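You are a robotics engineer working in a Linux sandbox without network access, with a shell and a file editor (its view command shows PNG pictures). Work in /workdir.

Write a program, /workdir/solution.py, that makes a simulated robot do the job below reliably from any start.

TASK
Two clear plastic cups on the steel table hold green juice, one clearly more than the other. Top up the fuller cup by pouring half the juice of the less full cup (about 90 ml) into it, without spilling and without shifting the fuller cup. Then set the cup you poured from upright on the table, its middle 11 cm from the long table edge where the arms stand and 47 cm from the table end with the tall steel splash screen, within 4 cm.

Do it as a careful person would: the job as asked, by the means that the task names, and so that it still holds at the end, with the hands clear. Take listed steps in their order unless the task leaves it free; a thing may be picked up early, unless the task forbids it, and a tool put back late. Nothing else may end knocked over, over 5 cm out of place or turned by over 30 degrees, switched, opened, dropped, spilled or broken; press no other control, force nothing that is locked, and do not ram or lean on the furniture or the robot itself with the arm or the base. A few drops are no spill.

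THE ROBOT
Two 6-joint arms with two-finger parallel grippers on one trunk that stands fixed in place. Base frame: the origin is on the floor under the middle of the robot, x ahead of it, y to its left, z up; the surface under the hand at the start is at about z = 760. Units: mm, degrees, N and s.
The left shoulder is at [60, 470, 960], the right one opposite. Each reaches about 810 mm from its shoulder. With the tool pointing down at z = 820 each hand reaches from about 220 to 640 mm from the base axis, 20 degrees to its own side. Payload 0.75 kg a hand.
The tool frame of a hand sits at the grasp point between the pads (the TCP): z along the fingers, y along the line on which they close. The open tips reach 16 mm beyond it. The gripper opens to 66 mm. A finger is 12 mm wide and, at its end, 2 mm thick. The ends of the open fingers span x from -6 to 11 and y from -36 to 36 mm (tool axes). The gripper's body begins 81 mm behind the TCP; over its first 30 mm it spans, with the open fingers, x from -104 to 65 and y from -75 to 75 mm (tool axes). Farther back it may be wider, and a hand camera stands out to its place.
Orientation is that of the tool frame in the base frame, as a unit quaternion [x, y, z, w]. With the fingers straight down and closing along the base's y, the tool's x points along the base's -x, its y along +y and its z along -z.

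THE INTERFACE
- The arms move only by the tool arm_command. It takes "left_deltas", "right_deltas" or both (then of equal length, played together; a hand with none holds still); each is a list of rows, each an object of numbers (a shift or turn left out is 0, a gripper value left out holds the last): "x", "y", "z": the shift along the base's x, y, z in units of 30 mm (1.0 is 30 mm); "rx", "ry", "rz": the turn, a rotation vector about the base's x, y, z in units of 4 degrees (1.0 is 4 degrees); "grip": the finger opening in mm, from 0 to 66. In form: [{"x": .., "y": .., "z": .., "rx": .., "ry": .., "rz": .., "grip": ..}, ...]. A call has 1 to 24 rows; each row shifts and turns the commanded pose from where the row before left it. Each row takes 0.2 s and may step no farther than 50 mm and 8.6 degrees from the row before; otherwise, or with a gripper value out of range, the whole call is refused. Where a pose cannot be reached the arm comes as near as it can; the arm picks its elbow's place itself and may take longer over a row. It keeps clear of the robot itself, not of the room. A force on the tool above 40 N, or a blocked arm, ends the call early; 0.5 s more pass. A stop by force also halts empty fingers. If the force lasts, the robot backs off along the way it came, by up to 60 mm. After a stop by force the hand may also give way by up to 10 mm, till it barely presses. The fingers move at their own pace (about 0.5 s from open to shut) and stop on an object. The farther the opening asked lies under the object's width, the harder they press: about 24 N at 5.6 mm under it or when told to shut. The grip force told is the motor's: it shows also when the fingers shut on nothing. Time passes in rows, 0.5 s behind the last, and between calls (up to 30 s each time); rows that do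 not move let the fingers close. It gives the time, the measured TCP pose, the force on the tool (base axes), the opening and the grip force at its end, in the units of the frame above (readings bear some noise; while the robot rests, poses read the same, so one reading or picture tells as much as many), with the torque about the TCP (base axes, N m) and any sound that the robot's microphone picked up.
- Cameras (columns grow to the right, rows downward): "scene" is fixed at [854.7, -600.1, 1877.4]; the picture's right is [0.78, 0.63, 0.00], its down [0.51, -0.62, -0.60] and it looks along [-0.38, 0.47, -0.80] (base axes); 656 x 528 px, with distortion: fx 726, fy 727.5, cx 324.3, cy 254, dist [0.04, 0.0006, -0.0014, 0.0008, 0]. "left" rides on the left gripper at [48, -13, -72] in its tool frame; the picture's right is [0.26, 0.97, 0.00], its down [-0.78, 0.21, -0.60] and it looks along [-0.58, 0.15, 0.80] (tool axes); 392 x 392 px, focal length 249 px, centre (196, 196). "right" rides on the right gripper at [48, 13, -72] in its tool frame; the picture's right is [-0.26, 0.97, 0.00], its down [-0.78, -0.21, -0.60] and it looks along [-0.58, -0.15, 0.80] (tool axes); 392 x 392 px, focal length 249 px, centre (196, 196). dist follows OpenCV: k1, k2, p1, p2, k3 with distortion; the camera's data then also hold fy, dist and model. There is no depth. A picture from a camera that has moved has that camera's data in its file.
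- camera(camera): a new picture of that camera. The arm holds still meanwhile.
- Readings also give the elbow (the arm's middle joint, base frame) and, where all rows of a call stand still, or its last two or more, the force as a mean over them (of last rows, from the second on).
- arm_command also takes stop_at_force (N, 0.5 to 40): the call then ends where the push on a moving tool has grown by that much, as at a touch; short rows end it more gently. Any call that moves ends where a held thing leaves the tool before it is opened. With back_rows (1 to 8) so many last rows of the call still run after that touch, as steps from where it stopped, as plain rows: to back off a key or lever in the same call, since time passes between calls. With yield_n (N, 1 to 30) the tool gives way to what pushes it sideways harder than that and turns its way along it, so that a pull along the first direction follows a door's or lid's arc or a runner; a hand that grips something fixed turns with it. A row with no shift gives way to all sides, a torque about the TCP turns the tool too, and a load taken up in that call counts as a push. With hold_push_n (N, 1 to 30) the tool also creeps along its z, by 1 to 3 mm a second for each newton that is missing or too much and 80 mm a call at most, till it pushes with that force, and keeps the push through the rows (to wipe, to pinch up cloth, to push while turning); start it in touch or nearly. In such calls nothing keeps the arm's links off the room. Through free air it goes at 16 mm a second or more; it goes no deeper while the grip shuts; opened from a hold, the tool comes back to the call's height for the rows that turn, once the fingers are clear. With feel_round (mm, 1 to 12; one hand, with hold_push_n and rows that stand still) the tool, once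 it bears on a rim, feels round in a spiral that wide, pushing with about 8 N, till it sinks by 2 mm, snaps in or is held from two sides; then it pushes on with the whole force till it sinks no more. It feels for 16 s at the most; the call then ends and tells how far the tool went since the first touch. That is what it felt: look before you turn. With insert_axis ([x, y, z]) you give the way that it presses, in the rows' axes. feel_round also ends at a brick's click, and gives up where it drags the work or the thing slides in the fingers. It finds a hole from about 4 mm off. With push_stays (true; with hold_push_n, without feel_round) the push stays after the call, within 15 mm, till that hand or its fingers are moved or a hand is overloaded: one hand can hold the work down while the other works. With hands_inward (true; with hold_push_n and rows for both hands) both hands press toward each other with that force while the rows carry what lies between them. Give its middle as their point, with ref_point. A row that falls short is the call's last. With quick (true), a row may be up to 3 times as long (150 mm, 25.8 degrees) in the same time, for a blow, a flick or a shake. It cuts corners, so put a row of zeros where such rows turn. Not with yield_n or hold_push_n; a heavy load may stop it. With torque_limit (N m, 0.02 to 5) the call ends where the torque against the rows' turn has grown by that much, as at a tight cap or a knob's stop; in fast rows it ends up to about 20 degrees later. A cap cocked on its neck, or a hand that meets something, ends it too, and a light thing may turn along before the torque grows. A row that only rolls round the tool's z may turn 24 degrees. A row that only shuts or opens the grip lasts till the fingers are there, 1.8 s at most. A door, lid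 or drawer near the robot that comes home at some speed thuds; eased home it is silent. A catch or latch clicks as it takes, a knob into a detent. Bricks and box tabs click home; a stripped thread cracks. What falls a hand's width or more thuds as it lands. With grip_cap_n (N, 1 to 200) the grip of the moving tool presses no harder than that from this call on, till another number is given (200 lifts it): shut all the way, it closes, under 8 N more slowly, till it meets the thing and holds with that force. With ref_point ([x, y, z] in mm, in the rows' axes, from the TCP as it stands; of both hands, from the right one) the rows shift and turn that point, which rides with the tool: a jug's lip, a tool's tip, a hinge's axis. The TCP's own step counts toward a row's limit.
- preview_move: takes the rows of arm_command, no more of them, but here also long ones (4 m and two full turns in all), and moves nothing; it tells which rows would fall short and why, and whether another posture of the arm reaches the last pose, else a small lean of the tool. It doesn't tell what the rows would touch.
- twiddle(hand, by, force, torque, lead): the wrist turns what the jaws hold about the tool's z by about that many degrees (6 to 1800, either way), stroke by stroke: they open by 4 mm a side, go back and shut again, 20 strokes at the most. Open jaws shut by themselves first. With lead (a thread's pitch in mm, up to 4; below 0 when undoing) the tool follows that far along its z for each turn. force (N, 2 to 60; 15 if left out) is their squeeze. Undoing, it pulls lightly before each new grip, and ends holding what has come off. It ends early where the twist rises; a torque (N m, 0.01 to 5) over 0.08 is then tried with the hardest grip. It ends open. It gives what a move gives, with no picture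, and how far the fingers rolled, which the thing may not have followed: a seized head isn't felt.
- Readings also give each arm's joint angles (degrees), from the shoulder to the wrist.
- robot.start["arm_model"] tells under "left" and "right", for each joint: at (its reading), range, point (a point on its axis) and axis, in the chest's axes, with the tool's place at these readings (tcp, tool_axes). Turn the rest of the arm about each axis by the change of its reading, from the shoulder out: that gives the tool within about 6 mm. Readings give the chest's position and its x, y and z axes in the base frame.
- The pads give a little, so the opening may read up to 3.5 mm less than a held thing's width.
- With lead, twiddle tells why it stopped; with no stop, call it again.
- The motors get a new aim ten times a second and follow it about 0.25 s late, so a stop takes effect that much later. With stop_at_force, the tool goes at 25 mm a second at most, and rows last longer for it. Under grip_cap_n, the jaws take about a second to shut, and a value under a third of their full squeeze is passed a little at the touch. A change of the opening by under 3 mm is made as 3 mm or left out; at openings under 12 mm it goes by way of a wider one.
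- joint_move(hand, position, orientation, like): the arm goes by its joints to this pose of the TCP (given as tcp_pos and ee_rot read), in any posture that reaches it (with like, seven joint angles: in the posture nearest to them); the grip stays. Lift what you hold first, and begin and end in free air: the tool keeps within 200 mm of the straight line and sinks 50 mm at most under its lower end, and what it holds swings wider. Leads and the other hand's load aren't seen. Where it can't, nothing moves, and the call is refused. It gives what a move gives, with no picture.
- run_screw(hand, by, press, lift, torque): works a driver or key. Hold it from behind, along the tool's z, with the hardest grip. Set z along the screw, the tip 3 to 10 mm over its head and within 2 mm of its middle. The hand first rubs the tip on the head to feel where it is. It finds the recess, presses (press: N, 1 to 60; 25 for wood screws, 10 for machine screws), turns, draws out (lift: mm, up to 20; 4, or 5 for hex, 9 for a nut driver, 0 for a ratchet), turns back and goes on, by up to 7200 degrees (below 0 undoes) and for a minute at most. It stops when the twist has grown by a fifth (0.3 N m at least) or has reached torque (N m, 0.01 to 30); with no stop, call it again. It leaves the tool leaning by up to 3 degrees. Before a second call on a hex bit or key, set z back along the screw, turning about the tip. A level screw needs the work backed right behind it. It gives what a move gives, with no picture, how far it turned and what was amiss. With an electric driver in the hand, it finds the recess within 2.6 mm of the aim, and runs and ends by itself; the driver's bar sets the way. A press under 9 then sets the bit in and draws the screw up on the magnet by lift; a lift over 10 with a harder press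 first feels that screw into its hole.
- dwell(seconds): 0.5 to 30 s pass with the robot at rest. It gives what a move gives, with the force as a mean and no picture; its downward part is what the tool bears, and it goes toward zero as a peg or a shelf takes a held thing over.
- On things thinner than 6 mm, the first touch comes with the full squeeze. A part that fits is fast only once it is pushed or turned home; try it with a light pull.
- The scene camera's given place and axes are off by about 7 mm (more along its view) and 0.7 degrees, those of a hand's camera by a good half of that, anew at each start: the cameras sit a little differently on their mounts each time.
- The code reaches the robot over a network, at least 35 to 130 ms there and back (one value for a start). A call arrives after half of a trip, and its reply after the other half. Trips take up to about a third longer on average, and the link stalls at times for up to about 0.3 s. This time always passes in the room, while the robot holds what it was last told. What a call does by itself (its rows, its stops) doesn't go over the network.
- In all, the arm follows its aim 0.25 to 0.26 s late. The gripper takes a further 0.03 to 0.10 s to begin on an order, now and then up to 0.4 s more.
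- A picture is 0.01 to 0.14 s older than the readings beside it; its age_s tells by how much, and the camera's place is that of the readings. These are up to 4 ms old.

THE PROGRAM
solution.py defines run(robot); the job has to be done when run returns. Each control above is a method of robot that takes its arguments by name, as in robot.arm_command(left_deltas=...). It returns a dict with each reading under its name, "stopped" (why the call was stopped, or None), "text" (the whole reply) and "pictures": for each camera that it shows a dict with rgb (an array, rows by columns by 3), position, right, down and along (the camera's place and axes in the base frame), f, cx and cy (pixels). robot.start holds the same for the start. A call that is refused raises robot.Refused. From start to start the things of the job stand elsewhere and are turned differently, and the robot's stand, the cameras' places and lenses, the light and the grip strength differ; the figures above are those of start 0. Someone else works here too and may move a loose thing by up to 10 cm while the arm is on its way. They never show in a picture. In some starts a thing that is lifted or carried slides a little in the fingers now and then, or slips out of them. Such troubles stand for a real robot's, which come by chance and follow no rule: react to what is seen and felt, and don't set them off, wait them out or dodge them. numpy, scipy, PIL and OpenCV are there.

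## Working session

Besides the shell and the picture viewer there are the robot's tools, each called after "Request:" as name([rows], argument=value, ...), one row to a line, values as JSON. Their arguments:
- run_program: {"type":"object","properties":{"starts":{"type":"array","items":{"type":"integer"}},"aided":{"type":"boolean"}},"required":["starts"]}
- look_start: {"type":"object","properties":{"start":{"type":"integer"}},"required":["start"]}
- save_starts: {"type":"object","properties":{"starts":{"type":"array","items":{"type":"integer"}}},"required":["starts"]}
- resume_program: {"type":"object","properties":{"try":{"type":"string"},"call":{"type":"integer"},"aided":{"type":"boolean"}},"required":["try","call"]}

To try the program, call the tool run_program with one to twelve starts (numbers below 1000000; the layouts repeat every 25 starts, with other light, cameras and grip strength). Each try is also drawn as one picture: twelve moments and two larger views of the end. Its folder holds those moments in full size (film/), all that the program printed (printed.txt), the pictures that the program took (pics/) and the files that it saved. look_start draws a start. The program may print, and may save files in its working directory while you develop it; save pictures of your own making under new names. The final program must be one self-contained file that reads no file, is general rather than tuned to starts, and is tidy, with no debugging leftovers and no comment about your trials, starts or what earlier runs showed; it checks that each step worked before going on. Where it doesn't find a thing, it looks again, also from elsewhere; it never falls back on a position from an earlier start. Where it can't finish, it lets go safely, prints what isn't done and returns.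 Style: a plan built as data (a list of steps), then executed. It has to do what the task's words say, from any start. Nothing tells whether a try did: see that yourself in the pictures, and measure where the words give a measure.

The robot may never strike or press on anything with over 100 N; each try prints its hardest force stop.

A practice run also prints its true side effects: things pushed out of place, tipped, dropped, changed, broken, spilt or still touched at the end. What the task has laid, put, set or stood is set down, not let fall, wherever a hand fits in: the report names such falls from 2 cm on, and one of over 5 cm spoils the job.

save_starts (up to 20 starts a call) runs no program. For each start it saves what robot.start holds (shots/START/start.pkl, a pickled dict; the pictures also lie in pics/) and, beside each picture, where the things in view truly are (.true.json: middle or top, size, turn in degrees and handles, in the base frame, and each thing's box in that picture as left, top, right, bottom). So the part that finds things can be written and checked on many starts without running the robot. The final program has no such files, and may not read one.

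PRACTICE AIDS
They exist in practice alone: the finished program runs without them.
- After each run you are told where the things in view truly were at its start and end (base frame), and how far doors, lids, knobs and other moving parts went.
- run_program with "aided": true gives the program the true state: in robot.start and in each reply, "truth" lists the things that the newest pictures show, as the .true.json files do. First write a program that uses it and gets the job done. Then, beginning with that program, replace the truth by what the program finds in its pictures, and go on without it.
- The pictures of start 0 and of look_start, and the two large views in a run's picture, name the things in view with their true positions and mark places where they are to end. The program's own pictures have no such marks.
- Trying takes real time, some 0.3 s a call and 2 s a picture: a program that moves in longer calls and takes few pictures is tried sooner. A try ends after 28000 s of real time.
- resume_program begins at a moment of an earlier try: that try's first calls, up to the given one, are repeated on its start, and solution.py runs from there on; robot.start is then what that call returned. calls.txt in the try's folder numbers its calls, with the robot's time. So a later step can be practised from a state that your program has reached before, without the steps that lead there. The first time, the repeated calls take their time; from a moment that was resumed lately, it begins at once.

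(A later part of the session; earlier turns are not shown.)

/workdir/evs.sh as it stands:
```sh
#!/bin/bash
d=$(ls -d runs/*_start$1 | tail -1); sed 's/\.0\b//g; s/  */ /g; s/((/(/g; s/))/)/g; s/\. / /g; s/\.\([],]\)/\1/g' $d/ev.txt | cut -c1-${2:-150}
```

Request:
run_program(starts=[519,520,506,507,523,524,516,511], aided=true)

```text
start 519: the program ran to its end; ended at 222 s after 109 calls; force stops 0; side effects: none; picture: runs/014_start519/film.png
truly, at the start (base frame, mm): plastic cup middle [480.0, 100.0, 823.0], turned 163.0 degrees; plastic cup middle [469.0, -99.0, 823.0], turned -70.0 degrees; steel table top [560.0, 0.0, 760.0], turned -90.0 degrees; right juicer latch middle [489.0, 183.0, 890.0], turned to 0.0 degrees (shut 0.0, open 28.0); juicer lid middle [512.0, 267.0, 947.0], turned -90.0 degrees; pulp lump middle [408.0, 250.0, 795.0], turned 160.0 degrees; pulp box middle [407.0, 267.0, 805.0], turned -90.0 degrees; pulp lump middle [405.0, 271.0, 792.0], turned 99.0 degrees; juicer strainer middle [540.0, 261.0, 889.0], turned -90.0 degrees; left juicer latch middle [489.0, 351.0, 890.0], turned to 0.0 degrees (shut 0.0, open 28.0); wiping cloth middle [382.0, -298.0, 777.0], its own corners [[401.0, -363.0, 761.0], [460.0, -290.0, 763.0], [374.0, -202.0, 761.0], [334.0, -320.0, 761.0]], 23% lying open; juicer middle [534.0, 267.0, 835.0], turned -90.0 degrees; plastic cup middle [685.0, -86.0, 914.0], turned 75.0 degrees
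truly, at the end (base frame, mm): plastic cup middle [359.0, 77.0, 823.0], turned -158.0 degrees; plastic cup middle [469.0, -99.0, 823.0], turned -70.0 degrees; steel table top [560.0, 0.0, 760.0], turned -90.0 degrees; juicer lid middle [512.0, 267.0, 947.0], turned -90.0 degrees; right juicer latch middle [489.0, 183.0, 890.0], turned to 0.0 degrees (shut 0.0, open 28.0); pulp lump middle [408.0, 250.0, 795.0], turned 160.0 degrees; pulp lump middle [405.0, 271.0, 792.0], turned 99.0 degrees; left juicer latch middle [489.0, 351.0, 890.0], turned to 0.0 degrees (shut 0.0, open 28.0); pulp box middle [407.0, 267.0, 805.0], turned -90.0 degrees; wiping cloth middle [382.0, -298.0, 777.0], its own corners [[401.0, -363.0, 761.0], [460.0, -290.0, 763.0], [374.0, -202.0, 761.0], [334.0, -320.0, 761.0]], 23% lying open; pulp lump middle [409.0, 250.0, 779.0], turned -39.0 degrees; pulp lump middle [408.0, 279.0, 780.0], turned -89.0 degrees; pulp lump middle [437.0, 279.0, 797.0], turned -149.0 degrees; pulp lump middle [438.0, 249.0, 789.0], turned -108.0 degrees; yellow power lead middle [445.0, 530.0, 1003.0]; juicer strainer middle [540.0, 261.0, 889.0], turned -90.0 degrees
truly, parts that move: right juicer latch turns from 0 (shut) to 28 (open) degrees: 0 at the start, 0 to 0 on the way, 0 at the end; left juicer latch turns from 0 (shut) to 28 (open) degrees: 0 at the start, 0 to 0 on the way, 0 at the end; juicer speed dial turns from 0 (shut) to 90 (open) degrees: 0 at the start, 0 to 0 on the way, 0 at the end; film roll turns from 0 (shut) to 360 (open) degrees: -0 at the start, -0 to -0 on the way, -0 at the end; tool drawer slides from 0 (shut) to 340 (open) mm: 0 at the start, 0 to 0 on the way, 0 at the end
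carry: this grasp leaves too little room to pour
poured 84 ml of 171 ml
the cup stands 4 mm from its place

start 520: the program ran to its end; ended at 279 s after 130 calls; force stops 0; side effects: cup is still touched; picture: runs/014_start520/film.png
truly, at the start (base frame, mm): plastic cup middle [316.0, 108.0, 823.0], turned 24.0 degrees; plastic cup middle [403.0, -52.0, 823.0], turned 14.0 degrees; steel table top [560.0, 50.0, 760.0], turned -90.0 degrees; right juicer latch middle [489.0, 233.0, 890.0], turned to 0.0 degrees (shut 0.0, open 28.0); juicer lid middle [512.0, 317.0, 947.0], turned -90.0 degrees; juicer strainer middle [540.0, 311.0, 889.0], turned -90.0 degrees; pulp lump middle [408.0, 300.0, 795.0], turned 160.0 degrees; pulp box middle [407.0, 317.0, 805.0], turned -90.0 degrees; wiping cloth middle [382.0, -248.0, 777.0], its own corners [[401.0, -313.0, 761.0], [460.0, -240.0, 763.0], [374.0, -152.0, 761.0], [334.0, -270.0, 761.0]], 23% lying open; juicer middle [534.0, 317.0, 835.0], turned -90.0 degrees; plastic cup middle [685.0, -36.0, 914.0], turned 75.0 degrees
truly, at the end (base frame, mm): plastic cup middle [523.0, 16.0, 852.0], turned 101.0 degrees; plastic cup middle [403.0, -52.0, 823.0], turned 14.0 degrees; steel table top [560.0, 50.0, 760.0], turned -90.0 degrees; plastic cup middle [685.0, -36.0, 884.0], turned 75.0 degrees; plastic cup middle [685.0, -36.0, 914.0], turned 75.0 degrees; plastic cup middle [685.0, -36.0, 853.0], turned 75.0 degrees; plastic cup middle [685.0, -36.0, 823.0], turned 75.0 degrees; right juicer latch middle [489.0, 233.0, 890.0], turned to 0.0 degrees (shut 0.0, open 28.0); juicer pusher middle [720.0, 105.0, 833.0], turned -90.0 degrees; juicer cord middle [682.0, 219.0,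 775.0]; juicer strainer middle [540.0, 311.0, 889.0], turned -90.0 degrees; juicer lid middle [512.0, 317.0, 947.0], turned -90.0 degrees; juicer middle [534.0, 317.0, 835.0], turned -90.0 degrees; measuring jug middle [585.0, -313.0, 875.0], turned 69.0 degrees; pulp box middle [407.0, 317.0, 805.0], turned -90.0 degrees; paper straw middle [790.0, -135.0, 868.0], turned 145.0 degrees
truly, parts that move: right juicer latch turns from 0 (shut) to 28 (open) degrees: 0 at the start, 0 to 0 on the way, 0 at the end; left juicer latch turns from 0 (shut) to 28 (open) degrees: 0 at the start, 0 to 0 on the way, 0 at the end; film roll turns from 0 (shut) to 360 (open) degrees: -0 at the start, -0 to -0 on the way, -0 at the end; sealer drawer slides from 0 (shut) to 125 (open) mm: 0 at the start, 0 to 0 on the way, 0 at the end
pour: the fuller cup is not seen where it was
pour: the cup hangs so that this way leaves no room to pour
carry: this grasp leaves too little room to pour
pour: the cup hangs so that this way leaves no room to pour
carry: this grasp leaves too little room to pour
carry: the fuller cup is not seen where it was
pour: the cup hangs so that this way leaves no room to pour
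carry: there is no free way to a place for the cup
carry: there is no free way to a place for the cup
winding up: there is no free way to a place for the cup
not done: carry, pour, check the pour, bring, set down, check the place, clear the hands

start 506: the program ran to its end; ended at 200 s after 91 calls; force stops 0; side effects: none; picture: runs/014_start506/film.png
truly, at the start (base frame, mm): plastic cup middle [391.0, 170.0, 823.0], turned 173.0 degrees; plastic cup middle [440.0, -40.0, 823.0], turned 122.0 degrees; steel table top [560.0, 50.0, 760.0], turned -90.0 degrees; right juicer latch middle [489.0, 233.0, 890.0], turned to 0.0 degrees (shut 0.0, open 28.0); juicer lid middle [512.0, 317.0, 947.0], turned -90.0 degrees; pulp lump middle [408.0, 301.0, 795.0], turned 160.0 degrees; juicer strainer middle [540.0, 311.0, 889.0], turned -90.0 degrees; pulp box middle [406.0, 317.0, 805.0], turned -90.0 degrees; pulp lump middle [405.0, 321.0, 792.0], turned 99.0 degrees; left juicer latch middle [489.0, 401.0, 890.0], turned to 0.0 degrees (shut 0.0, open 28.0); wiping cloth middle [382.0, -248.0, 777.0], its own corners [[401.0, -313.0, 761.0], [460.0, -240.0, 763.0], [374.0, -152.0, 761.0], [334.0, -270.0, 761.0]], 23% lying open; juicer middle [534.0, 317.0, 835.0], turned -90.0 degrees; yellow power lead middle [445.0, 580.0, 1003.0]; plastic cup middle [685.0, -36.0, 914.0], turned 75.0 degrees; measuring jug middle [585.0, -313.0, 875.0], turned 69.0 degrees; plastic cup middle [541.0, 454.0, 823.0], turned 110.0 degrees
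truly, at the end (base frame, mm): plastic cup middle [372.0, 120.0, 823.0], turned 87.0 degrees; plastic cup middle [440.0, -40.0, 823.0], turned 122.0 degrees; steel table top [560.0, 50.0, 760.0], turned -90.0 degrees; juicer lid middle [512.0, 317.0, 947.0], turned -90.0 degrees; right juicer latch middle [489.0, 233.0, 890.0], turned to 0.0 degrees (shut 0.0, open 28.0); wiping cloth middle [382.0, -248.0, 777.0], its own corners [[401.0, -313.0, 761.0], [460.0, -240.0, 763.0], [374.0, -152.0, 761.0], [334.0, -270.0, 761.0]], 23% lying open; left juicer latch middle [489.0, 401.0, 890.0], turned to 0.0 degrees (shut 0.0, open 28.0); film roll middle [406.0, -562.0, 1152.0], turned to -0.0 degrees (shut 0.0, open 360.0); juicer strainer middle [540.0, 311.0, 889.0], turned -90.0 degrees; cup sealer middle [402.0, -557.0, 970.0], turned -90.0 degrees; juicer middle [534.0, 317.0, 835.0], turned -90.0 degrees; yellow power lead middle [445.0, 580.0, 1003.0]; measuring jug middle [585.0, -313.0, 875.0], turned 69.0 degrees; sealer drawer middle [366.0, -562.0, 822.0], slid to 0.0 (shut 0.0, open 125.0)
truly, parts that move: right juicer latch turns from 0 (shut) to 28 (open) degrees: 0 at the start, 0 to 0 on the way, 0 at the end; left juicer latch turns from 0 (shut) to 28 (open) degrees: 0 at the start, 0 to 0 on the way, 0 at the end; juicer speed dial turns from 0 (shut) to 90 (open) degrees: 0 at the start, 0 to 0 on the way, 0 at the end; film roll turns from 0 (shut) to 360 (open) degrees: -0 at the start, -0 to -0 on the way, -0 at the end; golden syrup bottle flip lid turns from 0 (shut) to 150 (open) degrees: -0 at the start, -0 to -0 on the way, -0 at the end; tool drawer slides from 0 (shut) to 340 (open) mm: 0 at the start, 0 to 0 on the way, 0 at the end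; sealer drawer slides from 0 (shut) to 125 (open) mm: 0 at the start, 0 to 0 on the way, 0 at the end
pour: the fuller cup is not seen where it was
poured 91 ml of 171 ml
the cup stands 4 mm from its place

start 507: the program ran to its end; ended at 212 s after 91 calls; force stops 0; side effects: none; picture: runs/014_start507/film.png
truly, at the start (base frame, mm): plastic cup middle [508.0, 54.0, 823.0], turned -131.0 degrees; plastic cup middle [440.0, -129.0, 823.0], turned 125.0 degrees; steel table top [560.0, 0.0, 760.0], turned -90.0 degrees; right juicer latch middle [489.0, 183.0, 890.0], turned to 0.0 degrees (shut 0.0, open 28.0); juicer lid middle [512.0, 267.0, 947.0], turned -90.0 degrees; pulp lump middle [408.0, 250.0, 795.0], turned 160.0 degrees; pulp box middle [407.0, 267.0, 805.0], turned -90.0 degrees; pulp lump middle [405.0, 271.0, 792.0], turned 99.0 degrees; juicer strainer middle [540.0, 261.0, 889.0], turned -90.0 degrees; wiping cloth middle [382.0, -298.0, 777.0], its own corners [[401.0, -363.0, 761.0], [460.0, -290.0, 763.0], [374.0, -202.0, 761.0], [334.0, -320.0, 761.0]], 23% lying open; left juicer latch middle [489.0, 351.0, 890.0], turned to 0.0 degrees (shut 0.0, open 28.0); juicer middle [534.0, 267.0, 835.0], turned -90.0 degrees
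truly, at the end (base frame, mm): plastic cup middle [368.0, 73.0, 823.0], turned -124.0 degrees; plastic cup middle [440.0, -129.0, 823.0], turned 125.0 degrees; steel table top [560.0, 0.0, 760.0], turned -90.0 degrees; juicer lid middle [512.0, 267.0, 947.0], turned -90.0 degrees; right juicer latch middle [489.0, 183.0, 890.0], turned to 0.0 degrees (shut 0.0, open 28.0); pulp lump middle [408.0, 250.0, 795.0], turned 160.0 degrees; left juicer latch middle [489.0, 351.0, 890.0], turned to 0.0 degrees (shut 0.0, open 28.0); pulp lump middle [405.0, 271.0, 792.0], turned 99.0 degrees; pulp box middle [407.0, 267.0, 805.0], turned -90.0 degrees; wiping cloth middle [382.0, -298.0, 777.0], its own corners [[401.0, -363.0, 761.0], [460.0, -290.0, 763.0], [374.0, -202.0, 761.0], [334.0, -320.0, 761.0]], 23% lying open; pulp lump middle [409.0, 250.0, 779.0], turned -39.0 degrees; pulp lump middle [408.0, 279.0, 780.0], turned -89.0 degrees; pulp lump middle [437.0, 279.0, 797.0], turned -149.0 degrees; pulp lump middle [438.0, 249.0, 789.0], turned -108.0 degrees; yellow power lead middle [445.0, 530.0, 1003.0]; juicer strainer middle [540.0, 261.0, 889.0], turned -90.0 degrees
truly, parts that move: right juicer latch turns from 0 (shut) to 28 (open) degrees: 0 at the start, 0 to 0 on the way, 0 at the end; left juicer latch turns from 0 (shut) to 28 (open) degrees: 0 at the start, 0 to 0 on the way, 0 at the end; juicer speed dial turns from 0 (shut) to 90 (open) degrees: 0 at the start, 0 to 0 on the way, 0 at the end; film roll turns from 0 (shut) to 360 (open) degrees: -0 at the start, -0 to -0 on the way, -0 at the end
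pour: the fuller cup is not seen where it was
carry: the fuller cup is not seen where it was
poured 83 ml of 171 ml
the cup stands 5 mm from its place

start 523: the program ran to its end; ended at 240 s after 106 calls; force stops 0; side effects: none; picture: runs/014_start523/film.png
truly, at the start (base frame, mm): plastic cup middle [388.0, 43.0, 823.0], turned -120.0 degrees; plastic cup middle [456.0, -92.0, 823.0], turned 84.0 degrees; steel table top [610.0, 50.0, 760.0], turned -90.0 degrees; right juicer latch middle [539.0, 233.0, 890.0], turned to 0.0 degrees (shut 0.0, open 28.0); juicer lid middle [562.0, 317.0, 947.0], turned -90.0 degrees; pulp lump middle [458.0, 301.0, 795.0], turned 160.0 degrees; pulp box middle [456.0, 317.0, 805.0], turned -90.0 degrees; pulp lump middle [455.0, 321.0, 792.0], turned 99.0 degrees; juicer strainer middle [590.0, 311.0, 889.0], turned -90.0 degrees; wiping cloth middle [432.0, -248.0, 777.0], its own corners [[451.0, -313.0, 761.0], [510.0, -240.0, 763.0], [424.0, -152.0, 761.0], [384.0, -270.0, 761.0]], 23% lying open; left juicer latch middle [539.0, 401.0, 890.0], turned to 0.0 degrees (shut 0.0, open 28.0); juicer middle [584.0, 317.0, 835.0], turned -90.0 degrees
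truly, at the end (base frame, mm): plastic cup middle [408.0, 111.0, 823.0], turned -44.0 degrees; plastic cup middle [456.0, -92.0, 823.0], turned 84.0 degrees; steel table top [610.0, 50.0, 760.0], turned -90.0 degrees; wiping cloth middle [432.0, -248.0, 777.0], its own corners [[451.0, -313.0, 761.0], [510.0, -240.0, 763.0], [424.0, -152.0, 761.0], [384.0, -270.0, 761.0]], 23% lying open; right juicer latch middle [539.0, 233.0, 890.0], turned to 0.0 degrees (shut 0.0, open 28.0); juicer lid middle [562.0, 317.0, 947.0], turned -90.0 degrees; pulp lump middle [458.0, 301.0, 795.0], turned 160.0 degrees; film roll middle [456.0, -562.0, 1152.0], turned to -0.0 degrees (shut 0.0, open 360.0); pulp box middle [456.0, 317.0, 805.0], turned -90.0 degrees; pulp lump middle [488.0, 299.0, 789.0], turned -108.0 degrees; left juicer latch middle [539.0, 401.0, 890.0], turned to 0.0 degrees (shut 0.0, open 28.0); cup sealer middle [452.0, -557.0, 970.0], turned -90.0 degrees; pulp lump middle [486.0, 302.0, 778.0], turned 62.0 degrees; juicer strainer middle [590.0, 311.0, 889.0], turned -90.0 degrees
truly, parts that move: right juicer latch turns from 0 (shut) to 28 (open) degrees: 0 at the start, 0 to 0 on the way, 0 at the end; left juicer latch turns from 0 (shut) to 28 (open) degrees: 0 at the start, 0 to 0 on the way, 0 at the end; juicer speed dial turns from 0 (shut) to 90 (open) degrees: 0 at the start, 0 to 0 on the way, 0 at the end; film roll turns from 0 (shut) to 360 (open) degrees: -0 at the start, -0 to -0 on the way, -0 at the end; tool drawer slides from 0 (shut) to 340 (open) mm: 0 at the start, 0 to 0 on the way, 0 at the end; sealer drawer slides from 0 (shut) to 125 (open) mm: 0 at the start, 0 to 0 on the way, 0 at the end
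pour: the right arm was stopped: stopped in row 7 (right hand): the held thing left the tool; the commanded pose is now the measured one
poured 86 ml of 171 ml
the cup stands 15 mm from its place

start 524: the program ran to its end; ended at 255 s after 114 calls; force stops 0; side effects: none; picture: runs/014_start524/film.png
truly, at the start (base frame, mm): plastic cup middle [507.0, 127.0, 823.0], turned 10.0 degrees; plastic cup middle [417.0, -93.0, 823.0], turned 176.0 degrees; steel table top [560.0, 50.0, 760.0], turned -90.0 degrees; juicer lid middle [512.0, 317.0, 947.0], turned -90.0 degrees; right juicer latch middle [489.0, 233.0, 890.0], turned to 0.0 degrees (shut 0.0, open 28.0); juicer strainer middle [540.0, 311.0, 889.0], turned -90.0 degrees; left juicer latch middle [489.0, 401.0, 890.0], turned to 0.0 degrees (shut 0.0, open 28.0); pulp box middle [407.0, 317.0, 805.0], turned -90.0 degrees; juicer middle [534.0, 317.0, 835.0], turned -90.0 degrees; yellow power lead middle [445.0, 580.0, 1003.0]; wiping cloth middle [382.0, -248.0, 777.0], its own corners [[401.0, -313.0, 761.0], [460.0, -240.0, 763.0], [374.0, -152.0, 761.0], [334.0, -270.0, 761.0]], 23% lying open; plastic cup middle [541.0, 454.0, 823.0], turned 110.0 degrees; juicer speed dial middle [633.0, 373.0, 830.0], turned to 0.0 degrees (shut 0.0, open 90.0); plastic cup middle [685.0, -36.0, 914.0], turned 75.0 degrees; plastic cup middle [693.0, 317.0, 823.0], turned 90.0 degrees; measuring jug middle [585.0, -313.0, 875.0], turned 69.0 degrees
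truly, at the end (base frame, mm): plastic cup middle [369.0, 112.0, 823.0], turned 19.0 degrees; plastic cup middle [417.0, -93.0, 823.0], turned 176.0 degrees; steel table top [560.0, 50.0, 760.0], turned -90.0 degrees; juicer lid middle [512.0, 317.0, 947.0], turned -90.0 degrees; right juicer latch middle [489.0, 233.0, 890.0], turned to 0.0 degrees (shut 0.0, open 28.0); pulp lump middle [408.0, 300.0, 795.0], turned 160.0 degrees; wiping cloth middle [382.0, -248.0, 777.0], its own corners [[401.0, -313.0, 761.0], [460.0, -240.0, 763.0], [374.0, -152.0, 761.0], [334.0, -270.0, 761.0]], 23% lying open; pulp lump middle [405.0, 321.0, 792.0], turned 99.0 degrees; pulp box middle [407.0, 317.0, 805.0], turned -90.0 degrees; pulp lump middle [409.0, 300.0, 779.0], turned -39.0 degrees; left juicer latch middle [489.0, 401.0, 890.0], turned to 0.0 degrees (shut 0.0, open 28.0); pulp lump middle [408.0, 329.0, 780.0], turned -89.0 degrees; film roll middle [406.0, -562.0, 1152.0], turned to -0.0 degrees (shut 0.0, open 360.0); pulp lump middle [437.0, 329.0, 797.0], turned -149.0 degrees; pulp lump middle [438.0, 299.0, 789.0], turned -108.0 degrees; juicer strainer middle [540.0, 311.0, 889.0], turned -90.0 degrees
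truly, parts that move: right juicer latch turns from 0 (shut) to 28 (open) degrees: 0 at the start, 0 to 0 on the way, 0 at the end; left juicer latch turns from 0 (shut) to 28 (open) degrees: 0 at the start, 0 to 0 on the way, 0 at the end; juicer speed dial turns from 0 (shut) to 90 (open) degrees: 0 at the start, 0 to 0 on the way, 0 at the end; film roll turns from 0 (shut) to 360 (open) degrees: -0 at the start, -0 to -0 on the way, -0 at the end; sealer drawer slides from 0 (shut) to 125 (open) mm: 0 at the start, 0 to 0 on the way, 0 at the end; tool drawer slides from 0 (shut) to 340 (open) mm: 0 at the start, 0 to 0 on the way, 0 at the end
pour: the cup hangs so that this way leaves no room to pour
carry: this grasp leaves too little room to pour
poured 86 ml of 169 ml
the cup stands 3 mm from its place

start 516: the program ran to its end; ended at 183 s after 81 calls; force stops 0; side effects: none; picture: runs/014_start516/film.png
truly, at the start (base frame, mm): plastic cup middle [354.0, 42.0, 823.0], turned -123.0 degrees; plastic cup middle [494.0, -130.0, 823.0], turned 159.0 degrees; steel table top [560.0, 0.0, 760.0], turned -90.0 degrees; right juicer latch middle [489.0, 183.0, 890.0], turned to 0.0 degrees (shut 0.0, open 28.0); juicer lid middle [512.0, 267.0, 947.0], turned -90.0 degrees; pulp lump middle [408.0, 250.0, 795.0], turned 160.0 degrees; pulp box middle [407.0, 267.0, 805.0], turned -90.0 degrees; pulp lump middle [405.0, 271.0, 792.0], turned 99.0 degrees; juicer strainer middle [540.0, 261.0, 889.0], turned -90.0 degrees; left juicer latch middle [489.0, 351.0, 890.0], turned to 0.0 degrees (shut 0.0, open 28.0); wiping cloth middle [382.0, -298.0, 777.0], its own corners [[401.0, -363.0, 761.0], [460.0, -290.0, 763.0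], [374.0, -202.0, 761.0], [334.0, -320.0, 761.0]], 23% lying open; juicer middle [534.0, 267.0, 835.0], turned -90.0 degrees; plastic cup middle [685.0, -86.0, 914.0], turned 75.0 degrees
truly, at the end (base frame, mm): plastic cup middle [371.0, 66.0, 823.0], turned -80.0 degrees; plastic cup middle [494.0, -130.0, 823.0], turned 159.0 degrees; steel table top [560.0, 0.0, 760.0], turned -90.0 degrees; juicer lid middle [512.0, 267.0, 947.0], turned -90.0 degrees; right juicer latch middle [489.0, 183.0, 890.0], turned to 0.0 degrees (shut 0.0, open 28.0); pulp lump middle [408.0, 250.0, 795.0], turned 160.0 degrees; wiping cloth middle [382.0, -298.0, 777.0], its own corners [[401.0, -363.0, 761.0], [460.0, -290.0, 763.0], [374.0, -202.0, 761.0], [334.0, -320.0, 761.0]], 23% lying open; left juicer latch middle [489.0, 351.0, 890.0], turned to 0.0 degrees (shut 0.0, open 28.0); pulp lump middle [405.0, 271.0, 792.0], turned 99.0 degrees; pulp box middle [407.0, 267.0, 805.0], turned -90.0 degrees; pulp lump middle [409.0, 250.0, 779.0], turned -39.0 degrees; pulp lump middle [408.0, 279.0, 780.0], turned -89.0 degrees; pulp lump middle [437.0, 279.0, 797.0], turned -149.0 degrees; pulp lump middle [438.0, 249.0, 789.0], turned -108.0 degrees; yellow power lead middle [445.0, 530.0, 1003.0]; juicer strainer middle [540.0, 261.0, 889.0], turned -90.0 degrees
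truly, parts that move: right juicer latch turns from 0 (shut) to 28 (open) degrees: 0 at the start, 0 to 0 on the way, 0 at the end; left juicer latch turns from 0 (shut) to 28 (open) degrees: 0 at the start, 0 to 0 on the way, 0 at the end; juicer speed dial turns from 0 (shut) to 90 (open) degrees: 0 at the start, 0 to 0 on the way, 0 at the end; film roll turns from 0 (shut) to 360 (open) degrees: -0 at the start, -0 to -0 on the way, -0 at the end
poured 91 ml of 175 ml
the cup stands 4 mm from its place

start 511: the program ran to its end; ended at 168 s after 78 calls; force stops 0; side effects: none; picture: runs/014_start511/film.png
truly, at the start (base frame, mm): plastic cup middle [465.0, 32.0, 823.0], turned 56.0 degrees; plastic cup middle [501.0, -115.0, 823.0], turned 42.0 degrees; steel table top [660.0, 0.0, 760.0], turned -90.0 degrees; right juicer latch middle [589.0, 183.0, 890.0], turned to 0.0 degrees (shut 0.0, open 28.0); juicer lid middle [612.0, 267.0, 947.0], turned -90.0 degrees; pulp lump middle [508.0, 250.0, 795.0], turned 160.0 degrees; wiping cloth middle [482.0, -298.0, 777.0], its own corners [[501.0, -363.0, 761.0], [560.0, -290.0, 763.0], [474.0, -202.0, 761.0], [434.0, -320.0, 761.0]], 23% lying open; pulp lump middle [505.0, 271.0, 792.0], turned 99.0 degrees; pulp box middle [507.0, 267.0, 805.0], turned -90.0 degrees; pulp lump middle [509.0, 250.0, 779.0], turned -39.0 degrees
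truly, at the end (base frame, mm): plastic cup middle [461.0, 69.0, 823.0], turned 83.0 degrees; plastic cup middle [501.0, -115.0, 823.0], turned 42.0 degrees; steel table top [660.0, 0.0, 760.0], turned -90.0 degrees; pulp lump middle [508.0, 250.0, 795.0], turned 160.0 degrees; pulp lump middle [505.0, 271.0, 792.0], turned 99.0 degrees; wiping cloth middle [482.0, -298.0, 777.0], its own corners [[501.0, -363.0, 761.0], [560.0, -290.0, 763.0], [474.0, -202.0, 761.0], [434.0, -320.0, 761.0]], 23% lying open; juicer lid middle [612.0, 267.0, 947.0], turned -90.0 degrees; pulp box middle [507.0, 267.0, 805.0], turned -90.0 degrees; right juicer latch middle [589.0, 183.0, 890.0], turned to 0.0 degrees (shut 0.0, open 28.0); pulp lump middle [509.0, 250.0, 779.0], turned -39.0 degrees; pulp lump middle [508.0, 279.0, 780.0], turned -89.0 degrees; left juicer latch middle [589.0, 351.0, 890.0], turned to 0.0 degrees (shut 0.0, open 28.0); pulp lump middle [538.0, 249.0, 789.0], turned -108.0 degrees; yellow power lead middle [545.0, 530.0, 1003.0]; pulp lump middle [536.0, 251.0, 778.0], turned 62.0 degrees
truly, parts that move: right juicer latch turns from 0 (shut) to 28 (open) degrees: 0 at the start, 0 to 0 on the way, 0 at the end; left juicer latch turns from 0 (shut) to 28 (open) degrees: 0 at the start, 0 to 0 on the way, 0 at the end; juicer speed dial turns from 0 (shut) to 90 (open) degrees: 0 at the start, 0 to 0 on the way, 0 at the end; tool drawer slides from 0 (shut) to 340 (open) mm: 0 at the start, 0 to 0 on the way, 0 at the end
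poured 84 ml of 173 ml
the cup stands 3 mm from its place
```

```bash
cd /workdir; wc -l src/*.py; ./evs.sh 520 | head -100
```

```text
   62 src/a_head.py
   62 src/b_view.py
  139 src/c_fit.py
  107 src/d_find.py
  164 src/e_kin.py
  207 src/f_room.py
  154 src/g_sight.py
   39 src/h_table.py
  268 src/i_job.py
  471 src/j_pour.py
 1673 total
 shot 0 left t0 [([316, 108, 823], 0), ([403, -52, 823], 0)]
 shot 1 right t0 [([316, 108, 823], 0), ([403, -52, 823], 0)]
 shot 2 scene t0 [([316, 108, 823], 0), ([403, -52, 823], 0)]
STEP find the table t0
 shot 3 left t7 [([316, 108, 823], 0), ([403, -52, 823], 0)]
 shot 4 left t16 [([316, 108, 823], 0), ([403, -52, 823], 0)]
 ok cpu2.2 [([261, 561]), ([252, 588])]
STEP find the cups t16
 scan left [([313.3, 104.7, 856.7]), 'L54.2 q0.66')]
 scan right [([416.6, -69.3, 854.2]), 'L74.6 q0.95'), ([336.2, 91.2, 846 ]), 'L52.3 q0.90')]
 scan scene [([400.2, -52.5, 867.9]), 'L74 q0.80'), ([313.1, 104.7, 864.2]), 'L52 q0.69')]
 shot 5 left t36 [([316, 108, 823], 0), ([403, -52, 823], 0)]
 scan left [([397.5, -42.7, 846.5]), 'L73.9 q0.91'), ([305.6, 113.6, 844.6]), 'L52.9 q0.88')]
 shot 6 right t48 [([316, 108, 823], 0), ([403, -52, 823], 0)]
 scan right [([401.8, -39.6, 850.5]), 'L74.5 q0.82'), ([316.2, 121.4, 849.5]), 'L51.5 q0.76')]
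 ok cpu19.3 
STEP confirm the table t48
 ok cpu0 ([([255.6, 579.3]), ([248.7, 599.2])], ([252.1, 589.3])
STEP reach t48
 shot 7 left t60 [([316, 108, 823], 0), ([403, -52, 823], 0)]
 scan left [([309.7, 110.6, 848.9]), 'L52.7 q0.65')]
 ok cpu2.2 ('left', (-90), 'pitch 33')
STEP grasp t60
 shot 8 left t67 [([316, 108, 823], 0), ([403, -52, 823], 0)]
 near [-0.1 0.1 -0.5] [69 49.5 0 26.8 61.1]
 near [-0.1 0.1 -0.5] [72.4 44 0 26.8 58.3]
 ok cpu0.3 8.2
STEP lift t74
 ok cpu0 
STEP carry t77
 shot 9 right t82 [([318, 111, 858], 11), ([403, -52, 823], 0)]
 scan right [([399.9, -45 , 850.2]), 'L74.2 q0.79')]
 ok cpu1.2 Way(merit=(20.554978191931504), room=(26.33219720472465), heading=(-135), height=30, bow=0, lip=-20)
STEP pour t87
 shot 10 right t88 [([502, 48, 857], 10), ([403, -52, 823], 0)]
 scan right []
 shot 11 right t88 [([502, 48, 857], 10), ([403, -52, 823], 0)]
 scan right []
FAILED the fuller cup is not seen where it was
STEP carry t88
 shot 12 right t93 [([503, 47, 857], 10), ([403, -52, 823], 0)]
 scan right [([397.2, -44.6, 850.6]), 'L73.7 q0.92')]
 shot 13 right t97 [([503, 47, 857], 10), ([403, -52, 823], 0)]
 scan right [([397.9, -45 , 852.1]), 'L73.9 q0.63')]
 ok cpu2.4 Way(merit=(21.578886521678925), room=(26.332197204724743), heading=(-150), height=30, bow=0, lip=-20)
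STEP pour t100
 shot 14 right t101 [([522, 18, 856], 10), ([403, -52, 823], 0)]
 scan right [([398.8, -45.4, 851.4]), 'L72.7 q0.60')]
 held [512.4 20.3 852.8] tilt 0.2 ([-15.3, 6.9, 4.9]), 'a14 d10 L53.3 q0.57') gap 4.8 poured 0
 shot 15 right t108 [([508, 9, 891], 28), ([403, -52, 823], 0)]
 held [497.4 13.1 889.5] tilt 24.8 ([ 2.4, 4.3, -0.5]), 'a3 d5.1 L51.3 q0.62') gap 4.7 poured 0
 held [497.4 13.1 889.5] tilt 24.8 ([ 2.4, 4.3, -0.5]), 'a3 d5.1 L51.3 q0.62') gap 4.7 poured 0
FAILED the cup hangs so that this way leaves no room to pour
STEP carry t113
 shot 16 right t120 [([339, 67, 850], 2), ([403, -52, 823], 0)]
 held [330.9 68.7 851.5] tilt 0.3 ([ 0.8, 1.9, -1.2]), 'a2 d1.9 L52.2 q0.63') gap 4.7 poured 0
 shot 17 right t124 [([342, 61, 843], 1), ([403, -52, 823], 0)]
 held [332.9 66.9 842.9] tilt 0.4 ([2.6, 0.2, 0.5]), 'a1 d0.7 L51.9 q0.75') gap 4.7 poured 0
FAILED this grasp leaves too little room to pour
STEP reach t138
 shot 18 left t145 [([341, 61, 823], 0), ([403, -52, 823], 0)]
 scan left [([334 , 62.7, 849.9]), 'L51.6 q0.84')]
 shot 19 left t160 [([341, 61, 823], 0), ([403, -52, 823], 0)]
 scan left [([339.2, 64.5, 849.9]), 'L52.5 q0.64')]
 ok cpu7.9 ('left', (-180), 'pitch 33')
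STEP grasp t160
 shot 20 left t167 [([341, 61, 823], 0), ([403, -52, 823], 0)]
 near [ 0 -0.3 -0.9] [76.7 11 0 26.8 71.4]
 near [ 0 -0.4 -0.9] [73.3 11 0 26.8 68.6]
 ok cpu0.3 8.2
STEP lift t170
 ok cpu0 
STEP carry t173
 shot 21 right t177 [([342, 55, 853], 7), ([403, -52, 823], 0)]
 scan right [([395.9, -45.6, 853.5]), 'L73.4 q0.57')]
 ok cpu1.7 Way(merit=(19.001368884691573), room=(26.332197204724785), heading=(-150), height=30, bow=40, lip=-20)
STEP pour t182
 shot 22 right t183 [([520, 20, 851], 7), ([403, -52, 823], 0)]
 scan right [([398.8, -46.8, 850.8]), 'L73.3 q0.63')]
 held [511.3 19.7 851.4] tilt 0.6 ([-10.1, 8.7, 1.2]), 'a13 d6.5 L52.1 q0.53') gap 5.2 poured 0
 shot 23 right t190 [([511, 7, 891], 30), ([403, -52, 823], 0)]
 held [498.3 12.5 890.1] tilt 25 ([-4.9, 1.9, 0.8]), 'a4 d5.9 L50.7 q0.56') gap 4.4 poured 0
 held [498.3 12.5 890.1] tilt 25 ([-4.9, 1.9, 0.8]), 'a4 d5.9 L50.7 q0.56') gap 4.4 poured 0
 shot 24 right t195 [([492, -6, 921], 48), ([403, -52, 823], 0)]
 scan right [([400.6, -46.2, 850.5]), 'L72.6 q0.51')]
 held [480.5 0.1 919.9] tilt 44.9 None gap 4.3 poured 0
 held [480.5 0.1 919.9] tilt 44.9 ([-0.1, 0.4, -0.6]), 'a1 d4.5 L49.3 q0.52') gap 4.3 poured 0
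FAILED the cup hangs so that this way leaves no room to pour
STEP carry t201
 shot 25 right t208 [([338, 60, 848], 3), ([403, -52, 823], 0)]
 held [330.3 66.9 849.6] tilt 0.2 ([-1 , -0.4, -2.4]), 'a3 d2.9 L52.1 q0.76') gap 4.3 poured 0
 shot 26 right t211 [([340, 64, 843], 1), ([403, -52, 823], 0)]
 held [334.2 68.9 842.9] tilt 0.3 ([ 0.6, 0.5, -0.7]), 'a1 d0.3 L52 q0.76') gap 4.3 poured 0
FAILED this grasp leaves too little room to pour
STEP reach t224
 shot 27 left t233 [([340, 61, 823], 0), ([403, -52, 823], 0)]
 scan left [([333.9, 62.6, 850.1]), 'L51.7 q0.87')]
 shot 28 left t248 [([340, 61, 823], 0), ([403, -52, 823], 0)]
 scan left [([336.2, 63.9, 849.9]), 'L52.4 q0.61')]
 ok cpu8 ('left', (-180), 'pitch 33')
```

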